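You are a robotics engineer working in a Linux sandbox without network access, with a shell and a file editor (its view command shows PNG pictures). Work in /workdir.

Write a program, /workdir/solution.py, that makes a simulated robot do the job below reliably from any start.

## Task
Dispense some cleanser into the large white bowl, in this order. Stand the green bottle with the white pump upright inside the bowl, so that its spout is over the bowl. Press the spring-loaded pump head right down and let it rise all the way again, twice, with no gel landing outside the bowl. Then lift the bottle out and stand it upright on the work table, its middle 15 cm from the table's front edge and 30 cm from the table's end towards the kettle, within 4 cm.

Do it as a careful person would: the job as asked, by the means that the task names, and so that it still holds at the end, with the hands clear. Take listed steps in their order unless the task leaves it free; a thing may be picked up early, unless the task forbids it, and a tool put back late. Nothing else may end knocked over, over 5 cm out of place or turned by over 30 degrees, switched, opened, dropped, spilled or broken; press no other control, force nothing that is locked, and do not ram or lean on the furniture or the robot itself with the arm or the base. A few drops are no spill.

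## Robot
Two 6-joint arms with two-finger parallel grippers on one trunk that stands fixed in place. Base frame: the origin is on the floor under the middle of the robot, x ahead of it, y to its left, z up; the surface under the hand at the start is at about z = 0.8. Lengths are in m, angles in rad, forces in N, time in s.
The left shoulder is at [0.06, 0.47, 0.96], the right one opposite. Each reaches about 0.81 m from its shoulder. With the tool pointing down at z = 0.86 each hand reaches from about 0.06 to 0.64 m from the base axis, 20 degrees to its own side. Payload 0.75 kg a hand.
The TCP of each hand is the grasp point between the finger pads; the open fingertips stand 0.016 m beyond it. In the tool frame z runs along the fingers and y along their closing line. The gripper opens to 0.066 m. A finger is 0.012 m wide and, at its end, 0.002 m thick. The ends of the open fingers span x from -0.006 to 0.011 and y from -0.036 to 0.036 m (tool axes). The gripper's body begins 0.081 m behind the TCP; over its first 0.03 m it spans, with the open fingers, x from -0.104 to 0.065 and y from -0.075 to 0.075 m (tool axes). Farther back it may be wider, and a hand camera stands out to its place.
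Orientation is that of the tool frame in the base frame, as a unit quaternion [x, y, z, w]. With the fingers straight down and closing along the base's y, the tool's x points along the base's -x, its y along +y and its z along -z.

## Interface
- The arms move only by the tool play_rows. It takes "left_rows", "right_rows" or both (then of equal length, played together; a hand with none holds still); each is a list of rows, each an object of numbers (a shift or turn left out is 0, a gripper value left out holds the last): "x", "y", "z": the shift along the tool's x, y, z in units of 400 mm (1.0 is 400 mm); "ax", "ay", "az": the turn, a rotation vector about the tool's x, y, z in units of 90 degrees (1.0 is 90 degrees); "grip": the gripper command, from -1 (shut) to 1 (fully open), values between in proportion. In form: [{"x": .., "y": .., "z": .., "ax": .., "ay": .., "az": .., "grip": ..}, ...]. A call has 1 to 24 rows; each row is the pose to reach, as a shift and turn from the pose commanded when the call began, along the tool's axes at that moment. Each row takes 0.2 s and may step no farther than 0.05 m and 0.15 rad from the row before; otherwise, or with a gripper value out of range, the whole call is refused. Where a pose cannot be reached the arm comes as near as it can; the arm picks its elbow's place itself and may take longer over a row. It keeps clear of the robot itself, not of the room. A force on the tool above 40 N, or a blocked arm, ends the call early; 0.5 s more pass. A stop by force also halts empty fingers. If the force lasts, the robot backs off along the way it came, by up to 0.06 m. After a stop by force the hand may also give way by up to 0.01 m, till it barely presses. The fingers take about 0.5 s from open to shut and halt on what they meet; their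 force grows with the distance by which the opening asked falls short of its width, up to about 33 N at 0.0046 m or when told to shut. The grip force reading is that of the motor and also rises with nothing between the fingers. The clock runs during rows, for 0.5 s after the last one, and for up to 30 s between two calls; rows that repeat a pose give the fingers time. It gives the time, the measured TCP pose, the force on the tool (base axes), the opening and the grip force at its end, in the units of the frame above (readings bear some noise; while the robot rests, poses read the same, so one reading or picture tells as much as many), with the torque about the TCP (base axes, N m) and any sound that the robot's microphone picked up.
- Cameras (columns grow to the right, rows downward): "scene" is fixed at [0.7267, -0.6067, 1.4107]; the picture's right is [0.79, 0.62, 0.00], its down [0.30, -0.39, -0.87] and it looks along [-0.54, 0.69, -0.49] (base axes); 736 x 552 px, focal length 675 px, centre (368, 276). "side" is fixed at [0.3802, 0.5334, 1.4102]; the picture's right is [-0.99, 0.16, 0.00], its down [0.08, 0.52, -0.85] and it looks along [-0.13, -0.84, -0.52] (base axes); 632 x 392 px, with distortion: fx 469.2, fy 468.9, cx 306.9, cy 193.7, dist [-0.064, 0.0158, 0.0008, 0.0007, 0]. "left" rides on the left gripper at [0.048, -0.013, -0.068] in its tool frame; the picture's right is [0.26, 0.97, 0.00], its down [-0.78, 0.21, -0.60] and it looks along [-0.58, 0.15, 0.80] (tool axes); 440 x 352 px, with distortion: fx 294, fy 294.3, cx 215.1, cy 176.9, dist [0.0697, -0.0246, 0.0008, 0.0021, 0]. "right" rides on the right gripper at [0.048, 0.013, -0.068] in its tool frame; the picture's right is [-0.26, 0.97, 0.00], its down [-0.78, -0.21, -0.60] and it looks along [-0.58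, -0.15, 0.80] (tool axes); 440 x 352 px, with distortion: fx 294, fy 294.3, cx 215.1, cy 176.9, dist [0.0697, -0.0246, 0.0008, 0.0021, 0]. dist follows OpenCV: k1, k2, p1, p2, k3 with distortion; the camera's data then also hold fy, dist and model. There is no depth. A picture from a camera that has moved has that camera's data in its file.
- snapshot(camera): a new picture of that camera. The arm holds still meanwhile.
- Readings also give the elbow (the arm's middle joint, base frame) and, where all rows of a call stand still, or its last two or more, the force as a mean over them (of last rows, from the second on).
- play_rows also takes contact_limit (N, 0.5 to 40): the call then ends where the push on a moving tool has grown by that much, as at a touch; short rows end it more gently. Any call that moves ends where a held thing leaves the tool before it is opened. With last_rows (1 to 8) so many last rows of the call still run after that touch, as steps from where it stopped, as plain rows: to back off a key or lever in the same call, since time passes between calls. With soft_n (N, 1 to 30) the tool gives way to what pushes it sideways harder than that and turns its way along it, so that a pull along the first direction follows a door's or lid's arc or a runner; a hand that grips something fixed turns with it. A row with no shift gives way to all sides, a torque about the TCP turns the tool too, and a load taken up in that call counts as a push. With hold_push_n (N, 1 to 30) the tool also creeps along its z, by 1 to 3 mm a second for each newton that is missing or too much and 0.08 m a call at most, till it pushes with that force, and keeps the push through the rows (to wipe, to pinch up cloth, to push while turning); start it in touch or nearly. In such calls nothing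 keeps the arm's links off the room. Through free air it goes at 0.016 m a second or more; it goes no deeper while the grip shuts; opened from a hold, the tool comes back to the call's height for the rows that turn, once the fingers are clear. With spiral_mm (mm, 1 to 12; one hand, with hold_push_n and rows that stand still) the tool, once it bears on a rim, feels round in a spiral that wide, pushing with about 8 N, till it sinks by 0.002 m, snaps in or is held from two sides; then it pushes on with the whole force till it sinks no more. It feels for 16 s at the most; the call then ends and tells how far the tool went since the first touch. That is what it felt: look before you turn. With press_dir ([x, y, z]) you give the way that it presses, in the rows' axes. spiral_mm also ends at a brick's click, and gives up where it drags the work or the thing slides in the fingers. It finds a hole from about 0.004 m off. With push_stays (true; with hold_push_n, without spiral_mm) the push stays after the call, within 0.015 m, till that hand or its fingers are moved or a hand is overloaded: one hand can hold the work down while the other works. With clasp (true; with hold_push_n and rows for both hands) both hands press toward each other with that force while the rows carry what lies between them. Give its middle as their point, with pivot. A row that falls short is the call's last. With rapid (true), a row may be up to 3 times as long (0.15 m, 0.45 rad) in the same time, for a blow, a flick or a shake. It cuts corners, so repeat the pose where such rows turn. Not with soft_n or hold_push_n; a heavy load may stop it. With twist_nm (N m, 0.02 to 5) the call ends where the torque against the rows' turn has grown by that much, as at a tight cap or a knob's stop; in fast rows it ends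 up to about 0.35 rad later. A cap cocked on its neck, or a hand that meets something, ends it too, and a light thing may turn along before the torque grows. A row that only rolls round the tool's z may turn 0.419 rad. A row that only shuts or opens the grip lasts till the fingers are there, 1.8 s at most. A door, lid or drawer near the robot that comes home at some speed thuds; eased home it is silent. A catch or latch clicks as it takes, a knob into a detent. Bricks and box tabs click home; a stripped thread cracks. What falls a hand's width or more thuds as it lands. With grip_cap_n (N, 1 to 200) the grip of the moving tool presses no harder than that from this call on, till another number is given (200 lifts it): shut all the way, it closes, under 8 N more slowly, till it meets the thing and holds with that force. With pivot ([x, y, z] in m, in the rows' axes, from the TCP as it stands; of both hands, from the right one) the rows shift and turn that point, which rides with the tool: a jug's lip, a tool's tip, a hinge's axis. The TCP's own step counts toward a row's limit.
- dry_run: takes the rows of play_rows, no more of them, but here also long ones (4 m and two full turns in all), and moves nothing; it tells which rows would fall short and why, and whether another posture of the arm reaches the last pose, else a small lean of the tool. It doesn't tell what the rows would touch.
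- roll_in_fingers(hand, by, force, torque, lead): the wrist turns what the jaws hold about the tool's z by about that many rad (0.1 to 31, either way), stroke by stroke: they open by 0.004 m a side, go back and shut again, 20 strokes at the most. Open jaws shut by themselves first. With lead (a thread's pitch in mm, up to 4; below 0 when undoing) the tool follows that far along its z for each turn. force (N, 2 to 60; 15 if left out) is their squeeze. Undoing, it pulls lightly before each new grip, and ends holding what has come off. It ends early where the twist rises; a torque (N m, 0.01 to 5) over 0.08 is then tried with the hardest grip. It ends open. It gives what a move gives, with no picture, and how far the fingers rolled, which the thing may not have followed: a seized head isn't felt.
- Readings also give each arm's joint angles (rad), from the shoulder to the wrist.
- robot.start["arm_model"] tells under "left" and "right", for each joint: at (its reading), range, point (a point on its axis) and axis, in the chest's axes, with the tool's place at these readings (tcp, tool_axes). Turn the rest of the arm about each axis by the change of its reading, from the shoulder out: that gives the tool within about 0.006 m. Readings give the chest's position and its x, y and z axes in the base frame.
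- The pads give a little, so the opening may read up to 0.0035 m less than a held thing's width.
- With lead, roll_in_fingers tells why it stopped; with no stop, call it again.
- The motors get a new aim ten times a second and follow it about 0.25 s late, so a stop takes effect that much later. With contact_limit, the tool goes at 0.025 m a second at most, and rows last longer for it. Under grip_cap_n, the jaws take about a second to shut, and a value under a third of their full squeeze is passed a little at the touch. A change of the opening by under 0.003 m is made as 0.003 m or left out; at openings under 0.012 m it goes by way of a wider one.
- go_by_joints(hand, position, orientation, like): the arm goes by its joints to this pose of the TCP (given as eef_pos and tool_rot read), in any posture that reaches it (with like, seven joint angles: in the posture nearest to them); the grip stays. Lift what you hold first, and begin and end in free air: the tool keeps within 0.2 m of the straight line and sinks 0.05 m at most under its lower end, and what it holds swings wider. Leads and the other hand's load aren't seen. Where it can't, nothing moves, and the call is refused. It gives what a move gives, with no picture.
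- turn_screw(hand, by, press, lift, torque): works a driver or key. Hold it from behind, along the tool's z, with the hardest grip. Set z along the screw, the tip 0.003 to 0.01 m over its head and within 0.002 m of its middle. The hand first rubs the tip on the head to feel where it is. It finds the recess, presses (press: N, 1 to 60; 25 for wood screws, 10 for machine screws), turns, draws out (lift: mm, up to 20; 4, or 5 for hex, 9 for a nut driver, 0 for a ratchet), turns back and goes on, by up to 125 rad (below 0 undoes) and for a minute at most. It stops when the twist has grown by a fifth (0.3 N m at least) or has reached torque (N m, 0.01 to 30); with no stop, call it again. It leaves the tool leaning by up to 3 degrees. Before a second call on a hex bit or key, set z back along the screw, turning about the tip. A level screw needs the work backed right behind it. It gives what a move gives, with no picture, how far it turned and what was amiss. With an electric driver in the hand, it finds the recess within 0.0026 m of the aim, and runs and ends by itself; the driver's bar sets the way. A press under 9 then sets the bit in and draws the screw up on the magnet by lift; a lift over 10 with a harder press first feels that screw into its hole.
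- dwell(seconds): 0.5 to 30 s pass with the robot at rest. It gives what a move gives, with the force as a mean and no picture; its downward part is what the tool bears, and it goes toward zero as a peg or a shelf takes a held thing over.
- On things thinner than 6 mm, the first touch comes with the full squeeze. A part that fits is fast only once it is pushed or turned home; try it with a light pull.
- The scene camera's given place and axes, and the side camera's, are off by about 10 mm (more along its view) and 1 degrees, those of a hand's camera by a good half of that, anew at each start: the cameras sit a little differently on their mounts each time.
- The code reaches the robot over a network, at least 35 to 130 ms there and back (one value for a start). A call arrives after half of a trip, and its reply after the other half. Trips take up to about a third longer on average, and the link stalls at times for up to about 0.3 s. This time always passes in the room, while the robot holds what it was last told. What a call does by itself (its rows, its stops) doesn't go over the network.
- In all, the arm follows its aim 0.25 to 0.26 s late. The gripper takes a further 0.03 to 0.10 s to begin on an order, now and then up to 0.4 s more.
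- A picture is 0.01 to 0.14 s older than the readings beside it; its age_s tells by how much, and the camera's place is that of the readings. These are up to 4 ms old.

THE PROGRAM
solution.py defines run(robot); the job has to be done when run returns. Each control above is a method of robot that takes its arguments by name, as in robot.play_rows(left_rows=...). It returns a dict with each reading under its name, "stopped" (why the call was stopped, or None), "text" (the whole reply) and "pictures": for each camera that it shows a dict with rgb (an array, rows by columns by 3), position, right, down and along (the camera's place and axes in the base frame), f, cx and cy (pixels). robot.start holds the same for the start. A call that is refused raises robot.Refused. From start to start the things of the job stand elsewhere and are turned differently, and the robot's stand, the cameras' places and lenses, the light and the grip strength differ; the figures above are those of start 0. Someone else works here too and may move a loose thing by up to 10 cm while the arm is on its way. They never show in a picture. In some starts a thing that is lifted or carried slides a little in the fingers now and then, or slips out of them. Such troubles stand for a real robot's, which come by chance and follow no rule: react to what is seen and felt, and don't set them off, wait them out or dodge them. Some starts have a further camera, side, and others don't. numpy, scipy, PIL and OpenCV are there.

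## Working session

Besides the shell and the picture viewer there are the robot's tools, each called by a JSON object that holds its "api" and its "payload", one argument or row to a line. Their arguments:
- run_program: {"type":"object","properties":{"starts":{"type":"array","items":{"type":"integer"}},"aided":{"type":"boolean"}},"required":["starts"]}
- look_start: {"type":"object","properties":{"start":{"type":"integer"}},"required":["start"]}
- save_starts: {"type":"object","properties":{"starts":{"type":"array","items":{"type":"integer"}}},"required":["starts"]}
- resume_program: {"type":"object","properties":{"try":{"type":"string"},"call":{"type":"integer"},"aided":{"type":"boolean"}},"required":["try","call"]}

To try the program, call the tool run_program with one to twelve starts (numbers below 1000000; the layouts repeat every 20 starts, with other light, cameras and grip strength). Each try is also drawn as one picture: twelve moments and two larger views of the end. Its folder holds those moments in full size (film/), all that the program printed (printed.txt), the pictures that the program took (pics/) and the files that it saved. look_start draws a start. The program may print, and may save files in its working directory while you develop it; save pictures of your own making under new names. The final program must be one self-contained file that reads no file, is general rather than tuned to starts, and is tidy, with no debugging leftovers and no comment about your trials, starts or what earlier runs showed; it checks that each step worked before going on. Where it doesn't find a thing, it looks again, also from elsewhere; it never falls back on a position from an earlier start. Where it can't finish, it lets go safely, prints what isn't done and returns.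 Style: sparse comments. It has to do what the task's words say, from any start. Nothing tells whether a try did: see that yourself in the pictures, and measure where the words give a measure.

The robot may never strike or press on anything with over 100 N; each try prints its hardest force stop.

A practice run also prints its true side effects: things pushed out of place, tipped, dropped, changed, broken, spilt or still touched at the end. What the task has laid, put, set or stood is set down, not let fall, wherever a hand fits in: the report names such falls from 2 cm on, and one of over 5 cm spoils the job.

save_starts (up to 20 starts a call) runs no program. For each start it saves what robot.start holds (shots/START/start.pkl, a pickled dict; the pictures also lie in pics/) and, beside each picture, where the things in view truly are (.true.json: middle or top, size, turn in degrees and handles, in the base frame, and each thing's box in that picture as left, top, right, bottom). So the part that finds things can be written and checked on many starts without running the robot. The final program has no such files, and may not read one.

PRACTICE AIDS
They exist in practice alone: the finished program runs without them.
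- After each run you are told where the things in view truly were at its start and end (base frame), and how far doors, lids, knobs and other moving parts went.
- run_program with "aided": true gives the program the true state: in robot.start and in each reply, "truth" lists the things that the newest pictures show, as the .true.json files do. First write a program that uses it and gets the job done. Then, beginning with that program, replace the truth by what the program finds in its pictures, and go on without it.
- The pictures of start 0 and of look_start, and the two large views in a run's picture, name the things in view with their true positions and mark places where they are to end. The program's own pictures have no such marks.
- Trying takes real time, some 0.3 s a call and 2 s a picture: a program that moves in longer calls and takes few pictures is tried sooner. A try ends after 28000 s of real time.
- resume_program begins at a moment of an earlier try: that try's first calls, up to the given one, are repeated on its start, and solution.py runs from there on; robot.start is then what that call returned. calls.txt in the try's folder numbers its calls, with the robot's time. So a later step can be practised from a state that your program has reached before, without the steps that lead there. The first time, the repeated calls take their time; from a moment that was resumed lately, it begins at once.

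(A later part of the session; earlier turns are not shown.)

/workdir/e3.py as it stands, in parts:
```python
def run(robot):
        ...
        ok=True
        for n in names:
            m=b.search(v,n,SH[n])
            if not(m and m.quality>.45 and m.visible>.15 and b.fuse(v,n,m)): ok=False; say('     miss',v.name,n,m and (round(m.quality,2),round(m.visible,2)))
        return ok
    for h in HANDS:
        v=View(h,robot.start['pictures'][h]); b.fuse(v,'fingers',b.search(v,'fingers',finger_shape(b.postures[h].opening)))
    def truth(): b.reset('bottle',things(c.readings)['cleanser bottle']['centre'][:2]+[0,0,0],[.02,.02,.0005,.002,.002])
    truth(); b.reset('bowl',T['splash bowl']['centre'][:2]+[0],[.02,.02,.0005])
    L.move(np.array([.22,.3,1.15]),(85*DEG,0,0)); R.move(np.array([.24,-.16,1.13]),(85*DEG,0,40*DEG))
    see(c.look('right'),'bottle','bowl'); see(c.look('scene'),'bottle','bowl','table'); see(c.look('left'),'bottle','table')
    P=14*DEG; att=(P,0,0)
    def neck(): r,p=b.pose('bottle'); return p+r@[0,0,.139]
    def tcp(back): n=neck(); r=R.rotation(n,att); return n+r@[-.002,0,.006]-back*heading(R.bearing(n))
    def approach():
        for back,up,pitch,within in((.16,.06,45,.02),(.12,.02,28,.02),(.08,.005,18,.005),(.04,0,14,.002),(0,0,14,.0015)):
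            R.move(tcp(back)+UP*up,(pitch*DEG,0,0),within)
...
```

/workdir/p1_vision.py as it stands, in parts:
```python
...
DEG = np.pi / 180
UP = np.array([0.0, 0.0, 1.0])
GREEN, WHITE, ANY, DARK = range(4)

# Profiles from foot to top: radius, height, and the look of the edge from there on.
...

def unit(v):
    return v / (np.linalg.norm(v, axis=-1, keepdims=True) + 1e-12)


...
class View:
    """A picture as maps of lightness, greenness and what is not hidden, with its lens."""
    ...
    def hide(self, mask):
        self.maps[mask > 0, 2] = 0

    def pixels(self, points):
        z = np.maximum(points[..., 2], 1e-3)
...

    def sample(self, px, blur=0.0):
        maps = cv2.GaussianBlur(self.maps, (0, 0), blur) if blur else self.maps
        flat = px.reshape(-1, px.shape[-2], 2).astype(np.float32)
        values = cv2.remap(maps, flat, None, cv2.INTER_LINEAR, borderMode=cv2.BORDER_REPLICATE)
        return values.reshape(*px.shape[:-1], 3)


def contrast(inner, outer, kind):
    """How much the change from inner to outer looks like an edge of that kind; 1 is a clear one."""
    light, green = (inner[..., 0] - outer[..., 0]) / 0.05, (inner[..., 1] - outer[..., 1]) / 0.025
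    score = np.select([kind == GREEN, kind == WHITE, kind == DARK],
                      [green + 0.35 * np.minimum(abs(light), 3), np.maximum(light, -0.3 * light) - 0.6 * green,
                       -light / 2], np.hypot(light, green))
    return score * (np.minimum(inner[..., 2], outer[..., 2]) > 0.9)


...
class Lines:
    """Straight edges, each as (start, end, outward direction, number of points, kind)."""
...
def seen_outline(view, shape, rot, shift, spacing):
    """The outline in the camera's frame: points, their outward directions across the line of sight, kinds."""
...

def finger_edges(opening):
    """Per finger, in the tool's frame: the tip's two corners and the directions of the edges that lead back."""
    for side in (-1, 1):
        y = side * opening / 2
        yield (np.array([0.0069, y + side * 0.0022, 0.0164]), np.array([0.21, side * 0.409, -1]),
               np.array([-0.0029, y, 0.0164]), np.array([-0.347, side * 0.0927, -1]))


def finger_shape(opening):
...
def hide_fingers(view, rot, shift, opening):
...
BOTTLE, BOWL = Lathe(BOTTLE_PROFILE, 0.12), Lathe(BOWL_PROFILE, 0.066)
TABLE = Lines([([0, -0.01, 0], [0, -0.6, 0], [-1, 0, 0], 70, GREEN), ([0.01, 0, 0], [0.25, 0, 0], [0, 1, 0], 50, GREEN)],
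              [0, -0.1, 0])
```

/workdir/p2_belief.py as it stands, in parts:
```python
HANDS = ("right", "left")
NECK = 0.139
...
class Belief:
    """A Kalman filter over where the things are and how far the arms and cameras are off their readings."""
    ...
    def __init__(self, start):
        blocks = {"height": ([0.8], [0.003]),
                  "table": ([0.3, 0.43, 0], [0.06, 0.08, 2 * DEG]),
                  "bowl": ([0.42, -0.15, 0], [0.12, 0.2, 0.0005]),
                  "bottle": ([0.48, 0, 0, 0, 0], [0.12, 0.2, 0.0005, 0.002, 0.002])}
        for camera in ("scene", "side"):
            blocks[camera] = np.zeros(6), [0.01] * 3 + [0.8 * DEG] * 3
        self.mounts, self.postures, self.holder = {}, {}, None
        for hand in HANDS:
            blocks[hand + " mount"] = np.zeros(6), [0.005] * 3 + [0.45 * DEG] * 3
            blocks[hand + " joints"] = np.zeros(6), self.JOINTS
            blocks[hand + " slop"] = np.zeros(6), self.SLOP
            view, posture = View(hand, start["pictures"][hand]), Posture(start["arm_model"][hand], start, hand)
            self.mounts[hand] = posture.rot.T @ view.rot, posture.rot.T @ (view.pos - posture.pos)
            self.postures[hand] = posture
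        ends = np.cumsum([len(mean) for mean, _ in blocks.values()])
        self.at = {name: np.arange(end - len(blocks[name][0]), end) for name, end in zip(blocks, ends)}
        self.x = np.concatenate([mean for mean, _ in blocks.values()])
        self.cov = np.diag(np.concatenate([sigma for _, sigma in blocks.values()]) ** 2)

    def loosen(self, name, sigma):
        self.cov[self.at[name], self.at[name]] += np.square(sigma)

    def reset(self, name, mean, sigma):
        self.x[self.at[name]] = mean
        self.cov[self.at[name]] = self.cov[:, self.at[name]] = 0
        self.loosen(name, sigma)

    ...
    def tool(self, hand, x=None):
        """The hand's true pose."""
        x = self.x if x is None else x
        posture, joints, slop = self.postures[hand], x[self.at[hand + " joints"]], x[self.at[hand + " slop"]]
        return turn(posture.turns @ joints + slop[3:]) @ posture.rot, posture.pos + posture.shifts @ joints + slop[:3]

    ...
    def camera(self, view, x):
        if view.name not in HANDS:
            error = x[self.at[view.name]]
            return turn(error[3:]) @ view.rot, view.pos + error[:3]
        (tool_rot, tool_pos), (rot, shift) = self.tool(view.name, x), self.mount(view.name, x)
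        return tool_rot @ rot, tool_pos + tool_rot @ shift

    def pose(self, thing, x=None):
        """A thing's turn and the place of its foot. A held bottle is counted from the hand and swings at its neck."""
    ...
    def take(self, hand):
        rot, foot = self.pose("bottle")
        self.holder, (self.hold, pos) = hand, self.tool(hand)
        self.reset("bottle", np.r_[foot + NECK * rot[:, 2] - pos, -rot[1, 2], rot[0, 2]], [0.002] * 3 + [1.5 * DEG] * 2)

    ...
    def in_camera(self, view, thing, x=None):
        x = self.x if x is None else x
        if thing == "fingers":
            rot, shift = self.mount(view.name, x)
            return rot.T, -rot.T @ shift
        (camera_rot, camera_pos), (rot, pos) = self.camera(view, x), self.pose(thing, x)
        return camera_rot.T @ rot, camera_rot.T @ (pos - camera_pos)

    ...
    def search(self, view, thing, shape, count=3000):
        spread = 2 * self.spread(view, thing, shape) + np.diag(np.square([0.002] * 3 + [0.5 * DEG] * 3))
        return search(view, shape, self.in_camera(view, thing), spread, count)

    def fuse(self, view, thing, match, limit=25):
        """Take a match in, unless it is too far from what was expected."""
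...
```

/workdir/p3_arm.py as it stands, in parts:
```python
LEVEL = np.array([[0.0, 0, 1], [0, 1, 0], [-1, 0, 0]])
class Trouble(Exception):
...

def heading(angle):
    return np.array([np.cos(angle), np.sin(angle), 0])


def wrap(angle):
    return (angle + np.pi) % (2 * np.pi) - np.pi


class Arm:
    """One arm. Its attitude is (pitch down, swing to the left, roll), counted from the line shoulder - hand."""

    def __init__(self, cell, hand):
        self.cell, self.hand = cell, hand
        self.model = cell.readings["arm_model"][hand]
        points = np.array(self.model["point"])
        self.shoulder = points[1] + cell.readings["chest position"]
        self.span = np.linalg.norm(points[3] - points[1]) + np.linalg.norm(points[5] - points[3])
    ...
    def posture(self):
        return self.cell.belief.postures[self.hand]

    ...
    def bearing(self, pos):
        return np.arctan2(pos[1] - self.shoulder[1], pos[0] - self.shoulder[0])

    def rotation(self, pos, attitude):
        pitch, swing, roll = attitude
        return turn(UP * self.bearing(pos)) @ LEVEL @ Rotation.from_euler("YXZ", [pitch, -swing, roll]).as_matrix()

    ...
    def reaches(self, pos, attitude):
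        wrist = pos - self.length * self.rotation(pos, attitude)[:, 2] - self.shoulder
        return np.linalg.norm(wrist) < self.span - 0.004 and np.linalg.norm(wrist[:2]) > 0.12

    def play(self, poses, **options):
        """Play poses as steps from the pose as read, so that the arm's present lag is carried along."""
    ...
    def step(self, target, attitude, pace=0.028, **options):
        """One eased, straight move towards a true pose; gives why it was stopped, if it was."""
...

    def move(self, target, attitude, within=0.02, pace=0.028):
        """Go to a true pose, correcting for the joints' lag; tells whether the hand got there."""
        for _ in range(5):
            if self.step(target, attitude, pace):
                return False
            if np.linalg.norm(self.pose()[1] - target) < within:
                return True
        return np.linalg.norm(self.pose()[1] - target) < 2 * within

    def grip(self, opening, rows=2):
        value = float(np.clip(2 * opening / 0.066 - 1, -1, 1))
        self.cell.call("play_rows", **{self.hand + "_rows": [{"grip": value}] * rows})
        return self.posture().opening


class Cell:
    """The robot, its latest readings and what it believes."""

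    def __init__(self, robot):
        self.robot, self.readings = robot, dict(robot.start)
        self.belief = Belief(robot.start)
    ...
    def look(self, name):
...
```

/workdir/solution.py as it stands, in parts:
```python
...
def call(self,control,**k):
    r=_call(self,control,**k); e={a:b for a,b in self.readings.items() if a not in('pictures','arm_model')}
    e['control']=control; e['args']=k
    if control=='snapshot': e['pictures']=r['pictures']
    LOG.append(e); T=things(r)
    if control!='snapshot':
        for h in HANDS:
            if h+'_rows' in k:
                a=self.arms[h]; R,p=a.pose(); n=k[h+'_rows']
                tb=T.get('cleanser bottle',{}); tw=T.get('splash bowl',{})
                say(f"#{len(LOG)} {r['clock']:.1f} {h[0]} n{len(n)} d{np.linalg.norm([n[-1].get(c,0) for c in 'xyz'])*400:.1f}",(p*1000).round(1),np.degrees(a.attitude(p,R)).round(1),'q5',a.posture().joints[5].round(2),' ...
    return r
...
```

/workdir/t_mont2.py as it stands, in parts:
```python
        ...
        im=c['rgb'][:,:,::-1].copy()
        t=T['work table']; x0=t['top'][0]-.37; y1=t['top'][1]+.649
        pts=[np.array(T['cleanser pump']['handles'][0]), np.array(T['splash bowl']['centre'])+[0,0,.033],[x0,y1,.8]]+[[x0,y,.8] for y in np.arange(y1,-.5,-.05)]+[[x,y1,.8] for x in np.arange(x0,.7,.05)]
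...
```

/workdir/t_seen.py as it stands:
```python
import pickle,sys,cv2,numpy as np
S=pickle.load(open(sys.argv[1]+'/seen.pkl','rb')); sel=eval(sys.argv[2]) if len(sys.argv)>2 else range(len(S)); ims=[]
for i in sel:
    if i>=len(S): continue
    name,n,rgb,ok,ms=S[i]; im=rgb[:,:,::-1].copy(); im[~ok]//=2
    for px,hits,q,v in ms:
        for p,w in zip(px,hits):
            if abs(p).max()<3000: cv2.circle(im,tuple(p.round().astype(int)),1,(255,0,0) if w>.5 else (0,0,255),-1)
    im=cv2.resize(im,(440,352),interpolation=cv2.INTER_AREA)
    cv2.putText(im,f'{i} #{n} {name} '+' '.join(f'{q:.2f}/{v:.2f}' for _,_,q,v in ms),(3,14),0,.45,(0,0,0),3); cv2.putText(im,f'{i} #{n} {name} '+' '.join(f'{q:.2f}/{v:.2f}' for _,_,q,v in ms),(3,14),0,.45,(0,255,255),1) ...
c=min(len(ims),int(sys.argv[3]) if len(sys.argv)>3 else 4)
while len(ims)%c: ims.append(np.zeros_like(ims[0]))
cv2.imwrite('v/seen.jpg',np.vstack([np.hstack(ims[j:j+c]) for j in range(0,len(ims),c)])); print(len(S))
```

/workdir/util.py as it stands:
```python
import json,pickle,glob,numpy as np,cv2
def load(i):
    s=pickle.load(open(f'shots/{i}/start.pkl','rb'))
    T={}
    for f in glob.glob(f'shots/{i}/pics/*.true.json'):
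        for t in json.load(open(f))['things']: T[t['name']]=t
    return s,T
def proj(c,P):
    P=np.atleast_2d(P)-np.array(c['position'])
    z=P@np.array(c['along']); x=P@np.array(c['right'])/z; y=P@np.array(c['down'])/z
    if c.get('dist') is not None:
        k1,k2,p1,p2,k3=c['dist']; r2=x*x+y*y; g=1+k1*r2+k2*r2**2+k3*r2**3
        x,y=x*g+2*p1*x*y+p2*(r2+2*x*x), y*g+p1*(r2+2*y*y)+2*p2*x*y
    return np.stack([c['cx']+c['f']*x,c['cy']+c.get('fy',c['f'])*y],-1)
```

```bash
cd /workdir && python3 - <<'E'
s=open('p1_vision.py').read()
s=s.replace('''        self.maps[mask > 0, 2] = 0
''','''        self.maps[mask > 0, 2] = 0
        self.blurred = {0: self.maps}
''')
s=s.replace('''    def sample(self, px, blur=0.0):
        maps = cv2.GaussianBlur(self.maps, (0, 0), blur) if blur else self.maps
        flat = px.reshape(-1, px.shape[-2], 2).astype(np.float32)
        values = cv2.remap(maps, flat,''','''    def sample(self, px, blur=0):
        if blur not in self.blurred:
            self.blurred[blur] = cv2.GaussianBlur(self.maps, (0, 0), blur)
        flat = px.reshape(-1, px.shape[-2], 2).astype(np.float32)
        values = cv2.remap(self.blurred[blur], flat,''')
s=s.replace('''def finger_edges(''','''def scan(view, shape, rot, pos, places):
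    """How well the upright shape fits the picture at each place of a grid, for a camera at (rot, pos)."""
    fit = np.zeros(places.shape[:2], np.float32)
    for i in range(0, fit.shape[0], 10):
        for j in range(0, fit.shape[1], 10):
            shifts = (places[i:i + 10, j:j + 10] - pos) @ rot
            centre = shifts.mean((0, 1))
            if (centre + shape.middle @ rot)[2] > 0.12:
                points, across, kinds = seen_outline(view, shape, rot.T, centre, 5)
                points = points + (shifts - centre)[:, :, None]
                sides = [view.sample(view.pixels(points + side * across), 2) for side in (-0.008, 0.008)]
                fit[i:i + 10, j:j + 10] = np.clip(contrast(*sides, kinds), -1, 2).mean(-1)
    return fit


def spout_votes(view, match):
    """Evidence for each of YAWS as the spout's direction: its white bar, and the label that lies under it."""
    foot = match.middle - match.rot @ match.shape.middle
    ways, axis = heading(YAWS) @ match.rot.T, match.rot[:, 2]
    head = foot + 0.1755 * axis
    bar = head + ways[:, None] * np.linspace(0.02, 0.056, 13)[:, None]
    across = unit(np.cross(ways[:, None], bar)) * (0.0036 + 2.5 * np.linalg.norm(head) / view.f[0])
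    middle, left, right = (view.sample(view.pixels(bar + side * across)) / [0.05, 0.025, 1] for side in (0, 1, -1))
    ridge = np.sqrt(np.clip(np.sum(((middle - left) * (middle - right))[..., :2], -1), 0, 4))
    clear = np.linalg.norm(np.cross(unit(bar), head), axis=-1) > 0.019
    clear &= np.minimum(middle, np.minimum(left, right))[..., 2] > 0.9
    votes = np.mean((ridge - 0.6) * clear, 1)

    wall = view.sample(view.pixels(foot + 0.036 * ways[:, None] + np.outer([0.099, 0.08, 0.07, 0.06, 0.05], axis)))
    green, label = wall[:, 0, 1], np.median(wall[:, 1:, 1], 1)
    facing = (ways @ unit(-foot - 0.06 * axis) > 0.35) & (wall[..., 2].min(1) > 0.9)
    whiter = np.clip((green - label) / 0.04 - 0.7, -0.7, 0.7) * facing
    return votes + (abs(wrap(YAWS[:, None] - YAWS)) < 64 * DEG) @ whiter / 15


def finger_edges(''')
s=s.replace('''def unit(v):''','''def heading(angle):
    return np.stack([np.cos(angle), np.sin(angle), 0 * angle], -1)


def wrap(angle):
    return (angle + np.pi) % (2 * np.pi) - np.pi


def unit(v):''')
s=s.replace('''GREEN, WHITE, ANY, DARK = range(4)
''','''YAWS = np.arange(0, 360, 3) * DEG
GREEN, WHITE, ANY, DARK = range(4)
''')
open('p1_vision.py','w').write(s)
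s=open('p3_arm.py').read()
a=s.index("def heading"); b=s.index("class Arm")
s=s[:a]+s[b:]
open('p3_arm.py','w').write(s)
E
cat > p4_sight.py <<'E'


SHAPES = {"bottle": BOTTLE, "bowl": BOWL, "table": TABLE}
GRID = np.dstack(np.meshgrid(np.arange(0.2, 0.795, 0.01), np.arange(-0.55, 0.445, 0.01), indexing="ij"))
BOWL_FLOOR = 0.007


class Sight:
    """Finds and follows the things in pictures that were taken with the arms as they stand."""

    def __init__(self, belief):
        self.belief = belief
        self.votes = np.zeros(len(YAWS))

    def spout(self):
        return YAWS[np.argmax(self.votes + 0.5 * (np.roll(self.votes, 1) + np.roll(self.votes, -1)))]

    def see(self, view, thing, quality=0.45, visible=0.2):
        """Look for a thing where it is expected. Gives how sure the sighting is, 0 for none."""
        match = self.belief.search(view, thing, SHAPES[thing])
        if not match or match.quality < quality or match.visible < visible or not self.belief.fuse(view, thing, match):
            return 0
        if thing == "bottle" and not self.belief.holder:
            self.votes = self.votes + spout_votes(view, match)
        return (match.quality - 0.3) * match.visible

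    def find(self, views, thing):
        """Look for the bottle or the bowl anywhere on the table."""
        belief = self.belief
        places = np.dstack([GRID, np.full(GRID.shape[:2], belief.x[belief.at["height"]])])
        fits = [scan(view, SHAPES[thing], *belief.camera(view, belief.x), places) for view in views]
        near = [cv2.dilate(fit, np.ones((5, 5))) for fit in fits]
        together, guesses = sum(near) + 0.3 * sum(fits), []
        for fit in [together] * 3 + fits:
            for guess in guesses if fit is together else []:
                fit = np.where(np.linalg.norm(GRID - GRID[guess], axis=2) < 0.04, 0, fit)
            guess = np.unravel_index(fit.argmax(), fit.shape)
            if fit[guess] > 0.25 and all(np.linalg.norm(GRID[guess] - GRID[other]) > 0.03 for other in guesses):
                guesses.append(guess)
        before = best = 0.4, belief.x, belief.cov, self.votes
        for guess in guesses:
            belief.x, belief.cov, self.votes = before[1].copy(), before[2].copy(), before[3]
            if thing == "bowl":
                belief.reset(thing, [*GRID[guess], 0], [0.015, 0.015, 0.0005])
            else:
                inside = np.linalg.norm(GRID[guess] - belief.pose("bowl")[1][:2]) < 0.04
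                slack = [0.003, 0.03, 0.03] if inside else [0.0005, 0.002, 0.002]
                belief.reset(thing, [*GRID[guess], BOWL_FLOOR * inside, 0, 0], [0.015, 0.015, *slack])
                self.votes = 0 * self.votes
            sureness = sum(self.see(views[i], thing, 0.5) for i in np.argsort([-fit[guess] for fit in near]))
            if sureness > best[0]:
                best = sureness, belief.x, belief.cov, self.votes
        self.sureness, belief.x, belief.cov, self.votes = best
        return best is not before
E
cat > t_find.py <<'E'
import sys,time
from util import *
exec(''.join(open(f).read() for f in ('p1_vision.py','p2_belief.py','p3_arm.py','p4_sight.py')))
np.set_printoptions(precision=0,suppress=True)
for i in eval(sys.argv[1]):
    s,T=load(i); b=Belief(s); S=Sight(b); t0=time.time()
    V=[View(n,p) for n,p in s['pictures'].items() if len(sys.argv)<3 or n in sys.argv[2]]
    for v in V:
        if v.name in HANDS:
            b.fuse(v,'fingers',b.search(v,'fingers',finger_shape(b.postures[v.name].opening))); hide_fingers(v,*b.in_camera(v,'fingers'),b.postures[v.name].opening)
    o=[]
    for n,k in (('bowl','splash bowl'),('bottle','cleanser bottle')):
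        ok=S.find(V,n); o.append((n,k,ok,S.sureness))
    tb=[(v.name,round(S.see(v,'table',.6,.3),2)) for v in V]
    t=T['work table'].get('top') or T['work table']['centre']; c=np.array([t[0]-.378,t[1]+.659])
    print(i,*[f"{n} {ok} {su:.2f} {(b.pose(n)[1][:2]-T[k]['centre'][:2])*1000}" for n,k,ok,su in o],'yaw %.0f'%np.degrees(wrap(S.spout()-np.radians(T['cleanser bottle']['yaw']))),'table',(b.pose('table')[1][:2]-c)*1000,*[f'{n}:{q}' for n,q in tb if q],'%.0fs'%(time.time()-t0),flush=True)
E
(python3 t_find.py "range(10)" > a.txt & python3 t_find.py "range(10,20)" > b.txt; wait); cat a.txt b.txt
```

```text
0 bowl True 1.74 [-6. -0.] bottle True 1.57 [-6. -1.] yaw -3 table [-4. -2.] scene:0.67 left:0.23 side:0.2 17s
1 bowl True 1.87 [-2. -2.] bottle True 1.29 [-3. -4.] yaw -5 table [-3. -7.] scene:0.59 right:0.21 left:0.44 side:0.34 14s
2 bowl True 2.04 [-9. -5.] bottle True 1.18 [-8. -6.] yaw 2 table [ -7. -10.] scene:0.64 left:0.28 side:0.56 14s
3 bowl True 1.10 [9. 8.] bottle True 1.39 [7. 6.] yaw -1 table [3. 7.] scene:0.22 left:0.36 side:0.6 16s
4 bowl True 1.78 [-1.  7.] bottle True 1.22 [-2.  5.] yaw -1 table [-133.  120.] scene:0.38 side:0.34 13s
5 bowl True 1.49 [-3.  6.] bottle True 1.39 [-2.  2.] yaw 0 table [-2.  1.] scene:0.33 left:0.35 side:0.68 13s
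6 bowl True 1.42 [-2.  5.] bottle True 1.02 [1. 4.] yaw 0 table [4. 1.] scene:0.3 side:0.64 15s
7 bowl True 1.75 [6. 5.] bottle True 1.51 [6. 4.] yaw -1 table [5. 1.] scene:0.32 left:0.52 side:0.57 14s
8 bowl True 1.79 [4. 1.] bottle True 1.65 [3. 1.] yaw 3 table [-1. -2.] scene:0.51 left:0.47 side:0.35 18s
9 bowl True 1.31 [-13.  -5.] bottle True 1.29 [-14.  -6.] yaw 3 table [-13. -13.] scene:0.59 left:0.31 side:0.29 16s
10 bowl True 1.66 [ 4. -0.] bottle True 1.77 [ 4. -1.] yaw 0 table [7. 1.] scene:0.56 left:0.31 side:0.23 18s
11 bowl True 1.72 [ 2. -0.] bottle True 1.55 [ 1. -1.] yaw 0 table [   1. -236.] scene:0.27 right:0.18 15s
12 bowl True 1.89 [-1.  7.] bottle True 1.58 [-0.  6.] yaw -1 table [ -0. -58.] scene:0.32 13s
13 bowl True 1.68 [-6. 11.] bottle True 1.28 [-5. 11.] yaw 0 table [ -7. 134.] scene:0.52 17s
14 bowl True 1.79 [-1.  3.] bottle True 1.16 [-0.  3.] yaw -1 table [-2.  1.] scene:0.61 left:0.38 side:0.3 16s
15 bowl True 1.84 [4. 0.] bottle True 1.32 [ 2. -2.] yaw 2 table [-122.  -28.] scene:0.36 side:0.15 16s
16 bowl True 1.45 [ 4. -3.] bottle True 1.58 [ 4. -4.] yaw -2 table [ 4. -4.] scene:0.63 left:0.29 side:0.35 17s
17 bowl True 1.65 [ 1. -4.] bottle True 1.74 [ 1. -6.] yaw -1 table [-76.  12.] scene:0.58 side:0.4 18s
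18 bowl True 1.67 [-10.   0.] bottle True 1.54 [-9. -2.] yaw 0 table [-12.  -3.] scene:0.26 side:0.55 18s
19 bowl True 1.85 [-1. -5.] bottle True 1.31 [ 1. -7.] yaw -3 table [ 1. -8.] scene:0.68 left:0.36 side:0.23 10s
```

```bash
cd /workdir && python3 - <<'E'
from util import *
rows=[]
for i in (4,11,12,13,15,17):
    s,T=load(i); t=T['work table'].get('top') or T['work table']['centre']; c=np.array([t[0]-.378,t[1]+.659,.8]); r=[]
    for n in ('scene','side','left'):
        p=s['pictures'][n]; im=p['rgb'][:,:,::-1].copy()
        for P in [c+[0,-k,0] for k in np.arange(0,.7,.04)]+[c+[k,0,0] for k in np.arange(0,.4,.04)]:
            if (P-p['position'])@np.array(p['along'])>.05: cv2.circle(im,tuple(np.clip(proj(p,P)[0],-999,2999).astype(int)),2,(0,0,255),-1)
        r.append(cv2.resize(im,(330,250),interpolation=cv2.INTER_AREA))
    rows.append(np.hstack(r))
cv2.imwrite('v/z.jpg',np.vstack([np.hstack(rows[k:k+2]) for k in (0,2,4)]))
E
```

```text
(no output)
```

View /workdir/v/z.jpg

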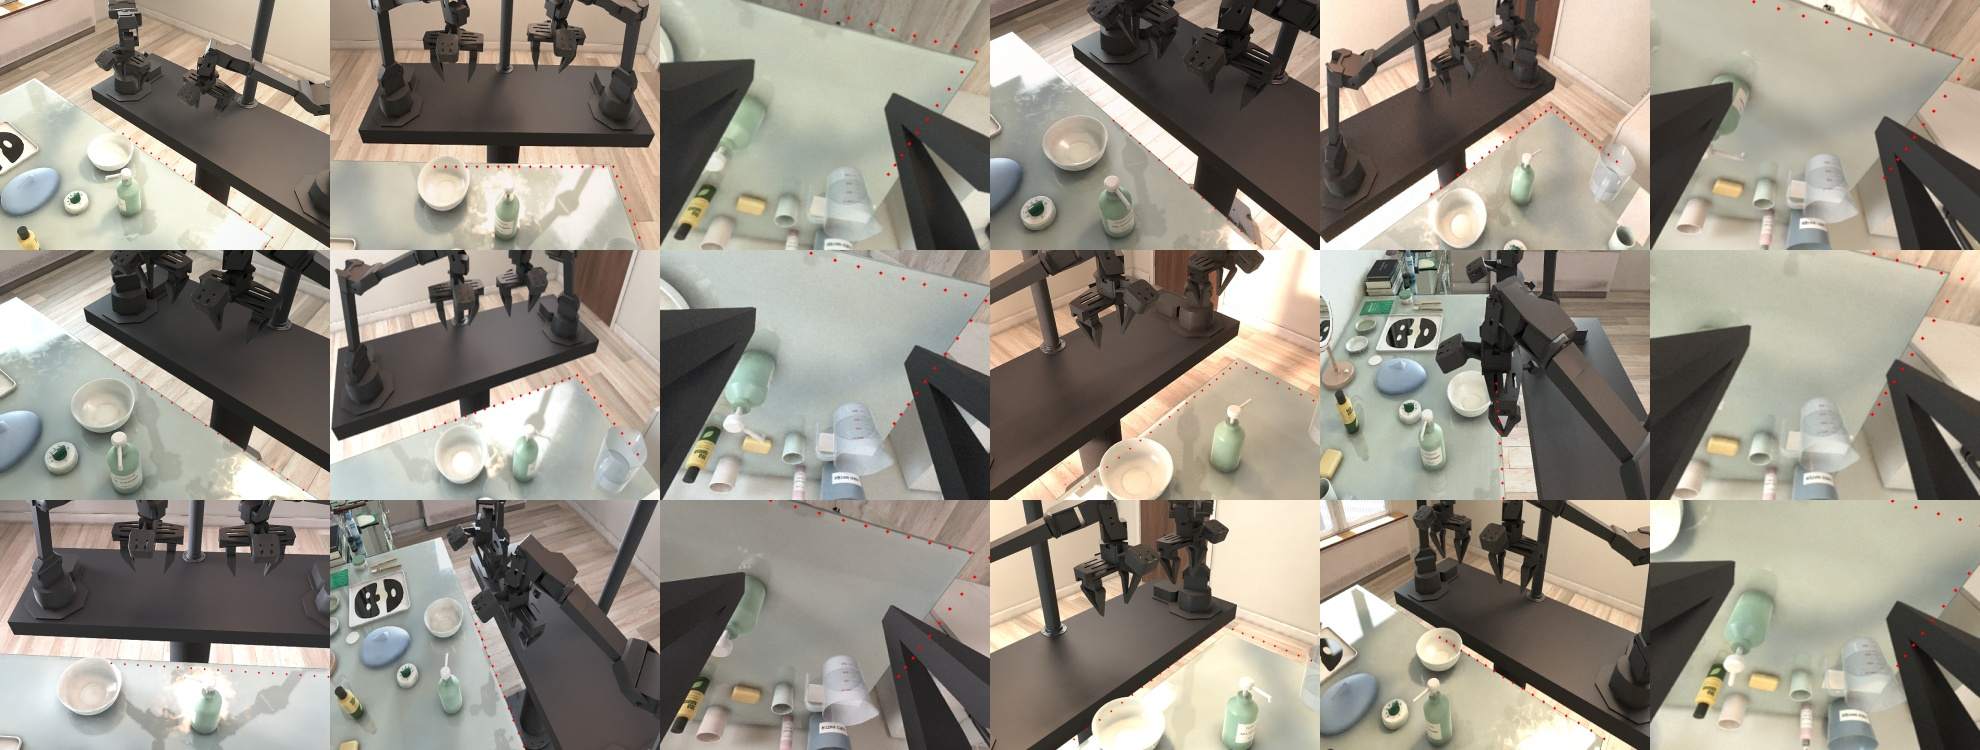

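```bash
cd /workdir && python3 - <<'E'
s=open('p1_vision.py').read()
s=s.replace("GREEN, WHITE, ANY, DARK = range(4)","GREEN, WHITE, ANY, DARK, TINT = range(5)")
s=s.replace('''np.select([kind == GREEN, kind == WHITE, kind == DARK],''','''np.select([kind == GREEN, kind == WHITE, kind == DARK, kind == TINT],''')
s=s.replace("-light / 2], np.hypot","-light / 2, green], np.hypot")
a=s.index("TABLE = Lines")
s=s[:a]+'''TABLE = Lines([([0, -0.01, 0], [0, -0.25, 0], [-1, 0, 0], 50, TINT),
               ([0.01, 0, 0], [0.2, 0, 0], [0, 1, 0], 50, TINT)], [0, 0, 0])
'''
open('p1_vision.py','w').write(s)
s=open('p4_sight.py').read()
s=s.replace("self.sureness, belief.x, belief.cov, self.votes = best","belief.x, belief.cov, self.votes = best[1:]")
open('p4_sight.py','w').write(s)
s=open('p3_arm.py').read()
s=s.replace('''class Arm:''','''def level(pitch, swing=0.0):
    """The attitude that is pitched down and swung about the vertical, with the closing line level."""
    return (Rotation.from_euler("XY", [-swing, pitch]).as_euler("YXZ") * [1, -1, 1])


class Arm:''').replace("return (Rotation.from_euler(\"XY\", [-swing, pitch]).as_euler(\"YXZ\") * [1, -1, 1])","return Rotation.from_euler(\"XY\", [-swing, pitch]).as_euler(\"YXZ\") * [1, -1, 1]")
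s=s.replace('''    def rotation(self''','''    def radius(self, pos):
        return np.linalg.norm((pos - self.shoulder)[:2])

    def rotation(self''')
s=s.replace("np.linalg.norm(wrist[:2]) > 0.12","np.linalg.norm(wrist[:2]) > 0.08")
a=s.index("    def move("); b=s.index("    def grip(")
s=s[:a]+'''    def move(self, target, attitude, within=0.02, pace=0.028):
        """Go to a true pose, correcting for the joints' lag."""
        for attempt in range(8):
            stopped = self.step(target, attitude, pace)
            if stopped:
                raise Trouble(f"the {self.hand} hand was stopped: {stopped}")
            miss = np.linalg.norm(self.pose()[1] - target)
            if miss < within + 0.0003 * attempt:
                return
        if miss > within + 0.005:
            raise Trouble(f"the {self.hand} hand fell {miss:.3f} m short")

    def shift(self, by):
        """Shift the hand's aim without turning it; gives how far the hand rose."""
        before = self.posture()
        shares = np.linspace(0, 1, int(np.linalg.norm(by) / 0.015) + 2)[1:]
        self.play([(before.rot, before.pos + share * by) for share in shares])
        return self.posture().pos[2] - before.pos[2]

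'''+s[b:]
open('p3_arm.py','w').write(s)
E
cat > p5_job.py <<'E'


PITCH, PRESS_PITCH = 13 * DEG, 55 * DEG
NECK_IN_HAND, FINGERTIP = np.array([0.0035, 0, -0.004]), np.array([0.007, 0, 0.0164])
HEAD_TOP, CARRY_HEIGHT = 0.186, 0.1
FROM_FRONT, FROM_END, STROKES = 0.15, 0.3, 2

# Lookouts as (x, y, z, pitch, roll), the angles in degrees.
LOOKOUTS = [{"left": (0.24, 0.2, 1.15, 85, -15), "right": (0.24, -0.2, 1.15, 85, 30)},
            {"right": (0.3, -0.36, 1.15, 85, 0), "left": (0.3, 0.06, 1.13, 80, -40)},
            {"left": (0.33, 0.33, 1.15, 75, 15), "right": (0.33, -0.06, 1.12, 72, 45)}]
CORNER_LOOKOUTS = [(0.25, 0.36, 1.16, 100, -15), (0.3, 0.46, 1.15, 102, 15), (0.22, 0.26, 1.18, 95, -45)]


def spout_clearance(angle):
    """Room between fingers and spout when it points this far from the hand: between the fingers or outside them."""
    return np.interp(abs(wrap(angle)), np.radians([4, 10, 20, 60, 70, 78]), [10, 8, -2, -2, 5, 10]) / 1000


class Job(Cell):
    def __init__(self, robot):
        super().__init__(robot)
        self.sight = Sight(self.belief)
        self.strokes, self.home = 0, None
        for hand, arm in self.arms.items():
            view = View(hand, robot.start["pictures"][hand])
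            fingers = self.belief.search(view, "fingers", finger_shape(arm.posture().opening))
            if fingers.quality > 0.6:
                self.belief.fuse(view, "fingers", fingers)

    def place(self, thing):
        return self.belief.pose(thing)[1]

    def on_bottle(self, height):
        rot, foot = self.belief.pose("bottle")
        return foot + height * rot[:, 2]

    def bowl_floor(self):
        return self.place("bowl") + UP * BOWL_FLOOR

    def goal(self):
        rot, corner = self.belief.pose("table")
        goal = corner + rot @ [FROM_FRONT, -FROM_END, 0]
        away = (goal - self.place("bowl")) * [1, 1, 0]
        return goal + unit(away) * np.clip(0.135 - np.linalg.norm(away), 0, 0.025)

    def stands_at(self, place, within):
        rot, foot = self.belief.pose("bottle")
        return (not self.belief.holder and rot[2, 2] > np.cos(5 * DEG) and abs(foot[2] - place[2]) < 0.006
                and np.linalg.norm((foot - place)[:2]) < within)

    def other(self, arm):
        return self.arms["left" if arm.hand == "right" else "right"]

    def post(self, arm, lookout):
        arm.move(np.array(lookout[:3]), (lookout[3] * DEG, 0, lookout[4] * DEG))

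    def survey(self):
        """Find the bowl and the bottle, from one pair of lookouts after another."""
        missing = ["bowl", "bottle"]
        for lookouts in LOOKOUTS:
            for hand, lookout in lookouts.items():
                self.post(self.arms[hand], lookout)
            views = [self.look(name) for name in (*HANDS, *self.fixed)]
            missing = [thing for thing in missing if not self.sight.find(views, thing)]
            if not missing:
                return
        raise Trouble(f"no upright {' or '.join(missing)} is to be seen")

    def find_table(self):
        """Find the table's front corner at the kettle's end, which is on the robot's left."""
        for lookout in CORNER_LOOKOUTS:
            self.post(self.arms["left"], lookout)
            if self.sight.see(self.look("left"), "table", 0.7, 0.7):
                for name in self.fixed:
                    self.sight.see(self.look(name), "table", 0.7, 0.4)
                return
        raise Trouble("the table's corner is not to be seen")

    def follow(self, arm, visible=0.2):
        if not self.sight.see(self.look(arm.hand), "bottle", visible=visible):
            raise Trouble("the bottle is not where it was")

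    def best_swing(self, arm, foot):
        """The swing that keeps the fingers clearest of the spout, and the room it leaves (below 0: none)."""
        neck = foot + UP * NECK
        swings = np.radians(sorted(range(-40, 41, 2), key=abs))
        room = spout_clearance(self.sight.spout() - arm.bearing(neck) - np.pi - swings)
        room[[not arm.reaches(neck + 0.004 * heading(arm.bearing(neck)), level(PITCH, s)) for s in swings]] = -1
        best = np.argmax(room - 0.003 * abs(swings))
        return swings[best], room[best]

    def face_neck(self, arm, back, rise, pitch, swing=0.0, within=0.02):
        neck = self.on_bottle(NECK)
        grasp = neck - arm.rotation(neck, level(PITCH, swing)) @ NECK_IN_HAND
        back = np.clip(arm.radius(grasp) - 0.085 - arm.length * np.cos(pitch), 0, back)
        arm.move(grasp - back * heading(arm.bearing(neck) + swing) + UP * rise, level(pitch, swing), within)

    def pick(self, arm):
        """Close in on the neck with a look after every step, grip it and lift the bottle."""
        self.face_neck(arm, 0.16, 0.07, 45 * DEG)
        arm.grip(0.066)
        self.follow(arm)
        self.face_neck(arm, 0.12, 0.015, 22 * DEG)
        self.follow(arm)
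        swing, room = self.best_swing(arm, self.place("bottle"))
        if room < 0:
            raise Trouble(f"the {arm.hand} hand can't get past the spout")
        self.face_neck(arm, 0.09, 0, PITCH, swing, 0.008)
        self.follow(arm)
        arm.grip(0.048)
        for back, within in ((0.05, 0.003), (0.02, 0.003), (0, 0.0018)):
            self.face_neck(arm, back, 0, PITCH, swing, within)
            self.follow(arm)
        if not 0.022 < arm.grip(0, 3) < 0.034:
            raise Trouble("the fingers missed the neck")
        self.belief.take(arm.hand)
        self.check_hold(arm)
        self.carry(arm, self.place("bottle") + UP * CARRY_HEIGHT, 0.012, swing)

    def check_hold(self, arm):
        """Measure anew how the bottle hangs in the fingers."""
        view = self.look(arm.hand)
        for slide in (0.001, 0.006):
            self.belief.loosen("bottle", [0.6 * slide, 0.6 * slide, slide, 12 * slide, 12 * slide])
            if arm.posture().opening > 0.003 and self.sight.see(view, "bottle", visible=0.12):
                return
        raise Trouble("the bottle has left its place in the fingers")

    def hang(self, arm, foot, swing=0.0):
        """The hand's place and attitude that hold the bottle upright with its foot there."""
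        (rot, pos), (bottle_rot, bottle_foot) = arm.pose(), self.belief.pose("bottle")
        axis = rot.T @ bottle_rot[:, 2]
        attitude = level(np.clip(np.arcsin(-axis[2]), 4 * DEG, 28 * DEG), swing)
        attitude[2] += np.clip(np.arctan2(axis[1], -axis[0]), -0.2, 0.2)
        return foot - arm.rotation(foot, attitude) @ rot.T @ (bottle_foot - pos), attitude

    def carry(self, arm, foot, within, swing=0.0):
        arm.move(*self.hang(arm, foot, swing), within, 0.015)
        self.check_hold(arm)

    def check_bowl(self, watcher):
        """Tells whether the bowl is where it was, and finds it if not."""
        bowl = self.place("bowl")
        radius = np.clip(watcher.radius(bowl) - 0.32, 0.25, 0.52)
        post = watcher.shoulder * [1, 1, 0] + radius * heading(watcher.bearing(bowl)) + UP * 1.08
        if np.linalg.norm(watcher.pose()[1] - post) > 0.04:
            watcher.move(post, (68 * DEG, 0, (15 if watcher.hand == "left" else -15) * DEG))
        views = [self.look(name) for name in (watcher.hand, *self.fixed)]
        if sum(self.sight.see(view, "bowl", 0.5) for view in views) > 0.2:
            for view in views:
                self.sight.see(view, "bottle", 0.5)
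            return True
        if not self.sight.find(views, "bowl"):
            raise Trouble("the bowl is not to be seen")
        return False

    def put_in_bowl(self, arm):
        for height, within in ((CARRY_HEIGHT - BOWL_FLOOR, 0.006), (0.04, 0.003)):
            self.carry(arm, self.bowl_floor() + UP * height, within)
            if not self.check_bowl(self.other(arm)):
                raise Trouble("the bowl is not where it was")
        self.set_down(arm, self.bowl_floor())

    def put(self, arm, place):
        self.post(self.other(arm), LOOKOUTS[0]["right"] if arm.hand == "left" else CORNER_LOOKOUTS[0])
        self.carry(arm, place + UP * CARRY_HEIGHT, 0.02)
        self.carry(arm, place + UP * 0.04, 0.008)
        self.set_down(arm, place)

    def set_down(self, arm, place):
        """Lower the bottle until it stands, and let go."""
        self.carry(arm, place + UP * 0.012, 0.0025)
        sunk = []
        while len(sunk) < 2 or sum(sunk[-2:]) > 0.0015:
            if len(sunk) == 14:
                raise Trouble("the bottle finds nothing to stand on")
            sunk.append(-arm.shift(-0.004 * UP))
        arm.shift(0.007 * UP)
        self.check_hold(arm)
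        if self.place("bottle")[2] > place[2] + 0.007:
            raise Trouble("the bottle has landed on something")
        self.let_go(arm)

    def let_go(self, arm):
        arm.grip(0.036)
        arm.grip(0.048)
        self.belief.let_go()
        self.sight.votes = np.zeros(len(YAWS))
        self.follow(arm)
        self.face_neck(arm, 0.09, 0.003, PITCH, within=0.015)
        self.follow(arm)

    def over_head(self, arm, height, back=0.0, within=0.003):
        top = self.on_bottle(HEAD_TOP)
        target = top - arm.rotation(top, level(PRESS_PITCH)) @ FINGERTIP
        arm.move(target + UP * height - back * heading(arm.bearing(top)), level(PRESS_PITCH), within)
        return target

    def stroke(self, arm):
        """Press the head until it stops sinking at the end of its travel, and let it rise."""
        self.over_head(arm, 0.015)
        self.follow(arm, 0.12)
        target = self.over_head(arm, 0.006)
        self.follow(arm, 0.12)
        depths = [target[2] - arm.pose()[1][2]]
        while len(depths) < 28 and depths[-1] < 0.02:
            stopped = arm.step(target - UP * (depths[-1] + 0.0035), level(PRESS_PITCH))
            depths.append(target[2] - arm.pose()[1][2])
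            pushing = self.readings[arm.hand + "_contact_force"][2]
            if stopped or pushing > 33 or (depths[-1] > 0.009 and depths[-1] - depths[-4:][0] < 0.001):
                break
        full = 0.0105 < max(depths) < 0.017
        self.strokes += full
        self.over_head(arm, 0.015, within=0.005)
        self.call("dwell", seconds=1.5)
        self.follow(arm, 0.12)
        if not full:
            raise Trouble(f"the pump went down by {max(depths):.4f} m")

    def pump(self, arm):
        if not self.check_bowl(self.other(arm)) or not self.stands_at(self.bowl_floor(), 0.015):
            raise Trouble("the bottle does not stand in the bowl")
        self.over_head(arm, 0.035, 0.075, 0.015)
        self.follow(arm, 0.12)
        arm.grip(0.003)
        while self.strokes < STROKES:
            self.stroke(arm)
        self.over_head(arm, 0.035, 0.08, 0.015)

    def bring(self, into_bowl):
        """Take the bottle to the bowl or the goal; by way of the other hand if the right one can't."""
        right, left = self.arms["right"], self.arms["left"]
        if not self.belief.holder:
            self.pick(right if self.best_swing(right, self.place("bottle"))[1] >= 0 else left)
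        if self.belief.holder == "left":
            self.put(left, self.home)
            self.withdraw(left)
            self.post(left, CORNER_LOOKOUTS[0])
        elif into_bowl:
            self.put_in_bowl(right)
        else:
            self.put(right, self.goal())

    def withdraw(self, arm):
        """Back straight out of the work, then rise."""
        rot, pos = arm.pose()
        pitch = arm.attitude(pos, rot)[0]
        if pos[2] < self.place("table")[2] + HEAD_TOP + 0.02 and pitch < 35 * DEG:
            arm.grip(0.066)
            arm.shift(-unit(rot[:, 2] * [1, 1, 0]) * np.clip(arm.radius(pos) - 0.28, 0, 0.08))
            arm.move(arm.pose()[1], level(pitch))
        pos = arm.pose()[1]
        if pos[2] < 1.07:
            arm.shift(UP * (1.09 - pos[2]))
        arm.grip(0.066)

    def recover(self):
        """Get back to a state to go on from: the bottle held clear, or the hands clear and everything found."""
        if self.belief.holder:
            arm = self.arms[self.belief.holder]
            if arm.posture().opening > 0.003:
                arm.shift(UP * max(0.0, self.place("table")[2] + CARRY_HEIGHT + 0.01 - self.place("bottle")[2]))
                return
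            self.belief.let_go()
        for arm in self.arms.values():
            self.withdraw(arm)
        self.survey()

    def next_step(self):
        """Do what is next; tells whether the job is done."""
        if self.home is None:
            self.survey()
            self.find_table()
            self.home = self.place("bottle")
        elif self.strokes < STROKES and self.stands_at(self.bowl_floor(), 0.015):
            self.pump(self.arms["right"])
        elif self.strokes < STROKES or not self.stands_at(self.goal(), 0.02):
            self.bring(self.strokes < STROKES)
        else:
            self.withdraw(self.arms["right"])
            self.survey()
            return self.stands_at(self.goal(), 0.025)
        return False


def run(robot):
    job, troubles = Job(robot), 0
    shaken = False
    for _ in range(40):
        try:
            if shaken:
                job.recover()
                shaken = False
            if job.next_step():
                print("Done: pumped twice into the bowl, and the bottle stands at its place.")
                return
        except (Trouble, robot.Refused) as trouble:
            print("Trouble:", str(trouble)[:100])
            shaken, troubles = True, troubles + 1
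            if troubles > 4:
                break
    print("Not done")
E
cat > dev.py <<'E'


import pickle, builtins, time, functools
np.set_printoptions(precision=4, suppress=True, linewidth=200)
LOG=[]; OUT=open('dev.txt','w')
def say(*a): builtins.print(*a,file=OUT,flush=True)
def print(*a): say('!!',*a); builtins.print(*a)
def things(r):
    t=r.get('truth') or []; t=t['things'] if isinstance(t,dict) else t
    return {x['name']:x for x in t}
_call=Cell.call
def call(self,control,**k):
    r=_call(self,control,**k); e={a:b for a,b in self.readings.items() if a not in('pictures','arm_model')}
    e['control']=control; e['args']=k
    LOG.append(e); T=things(r)
    if control!='snapshot':
        for h in HANDS:
            if h+'_rows' in k:
                a=self.arms[h]; R,p=a.pose(); n=k[h+'_rows']
                tb=T.get('cleanser bottle',{}); tw=T.get('splash bowl',{})
                say(f"#{len(LOG)} {r['clock']:.0f} {h[0]} d{np.linalg.norm([n[-1].get(c,0) for c in 'xyz'])*400:.0f}",(p*1000).round(1),np.degrees(a.attitude(p,R)).round(0),'q',a.posture().joints[4:6].round(1),'F',np.round(r[h+'_contact_force']),r[h+'_opening'],r['stopped'] or '',*([tb.get('centre'),tb.get('tilt'),T.get('cleanser pump',{}).get('now')] if T else []),*[f'{a}:{b}' for a,b in r.items() if 'sound' in a or 'heard' in a or 'micro' in a])
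    return r
Cell.call=call
_see=Sight.see
QUIET=[0]
def see(self,view,thing,*a,**k):
    s=_see(self,view,thing,*a,**k); m=LAST[0]; b=self.belief
    if not QUIET[0]:
        extra=''
        if thing=='bottle' and b.holder:
            r,p=b.tool(b.holder); br,bp=b.pose('bottle'); extra=f'inhand {(r.T@(bp+NECK*br[:,2]-p)*1000).round(1)} {np.degrees((r.T@br[:,2])[1:]).round(1)}'
        elif thing=='bottle': extra=f'spout {np.degrees(self.spout()):.0f}'
        say(f'     {"see" if s else "MISS"} [{len(SEEN)-1}] {view.name} {thing}',f'q{m.quality:.2f} v{m.visible:.2f} mis{getattr(m,"misfit",-1):.0f}' if m else None,(b.pose(thing)[1]*1000).round(1),np.degrees(b.pose(thing)[0][:2,2]).round(1) if thing=='bottle' else '',extra)
    return s
Sight.see=see
_find=Sight.find
def find(self,views,thing):
    QUIET[0]=1; ok=_find(self,views,thing); QUIET[0]=0
    say('     FIND',thing,ok,(self.belief.pose(thing)[1]*1000).round(1),f'spout {np.degrees(self.spout()):.0f}',f'[..{len(SEEN)-1}]'); return ok
Sight.find=find
def traced(name):
    f=getattr(Job,name)
    def g(self,*a,**k):
        say('==',name); return f(self,*a,**k)
    setattr(Job,name,g)
for n in ('survey','find_table','pick','put_in_bowl','put','set_down','let_go','stroke','pump','withdraw','recover'): traced(n)
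SEEN=[]; LAST=[None]
_search=search
def search(view,shape,*a,**k):
    m=LAST[0]=_search(view,shape,*a,**k)
    if not any(v is view for v,_,_ in SEEN): SEEN.append((view,len(LOG),[]))
    if m: next(s for s in SEEN if s[0] is view)[2].append(m)
    return m
_run=run
def run(robot):
    try: _run(robot)
    finally:
        pickle.dump(({a:b for a,b in robot.start.items() if a!='pictures'},LOG),open('log.pkl','wb'))
        pickle.dump([(v.name,n,cv2.imencode('.jpg',v.rgb,[1,92])[1],np.packbits(v.maps[...,2]>0),[(m.px.astype('f4'),m.hits.astype('f2'),m.quality,m.visible) for m in ms]) for v,n,ms in SEEN],open('seen.pkl','wb'))
E
sed -i 's/name,n,rgb,ok,ms=S\[i\]; /name,n,rgb,ok,ms=S[i]; rgb=cv2.imdecode(rgb,1); ok=np.unpackbits(ok)[:rgb.size\/\/3].reshape(rgb.shape[:2])>0; /' t_seen.py
cat > mk.sh <<'E'
cd /workdir; cat p1_vision.py p2_belief.py p3_arm.py p4_sight.py p5_job.py $@ > solution.py; python3 -c "import ast;ast.parse(open('solution.py').read())"
E
sh mk.sh dev.py; python3 - <<'E'
exec(''.join(open('/workdir/'+f).read() for f in ('p1_vision.py','p2_belief.py','p3_arm.py')))
a=level(.23,.6); R=LEVEL@Rotation.from_euler("YXZ",a*[1,-1,1]).as_matrix(); print(a,R.round(3))
E
df -h /workdir | tail -1
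```

```text
[ 0.27643153  0.58209294 -0.15472127] [[-0.188 -0.565  0.804]
 [-0.129  0.825  0.55 ]
 [-0.974 -0.    -0.228]]
/dev/vda        252G  2.0G   80G   3% /
```

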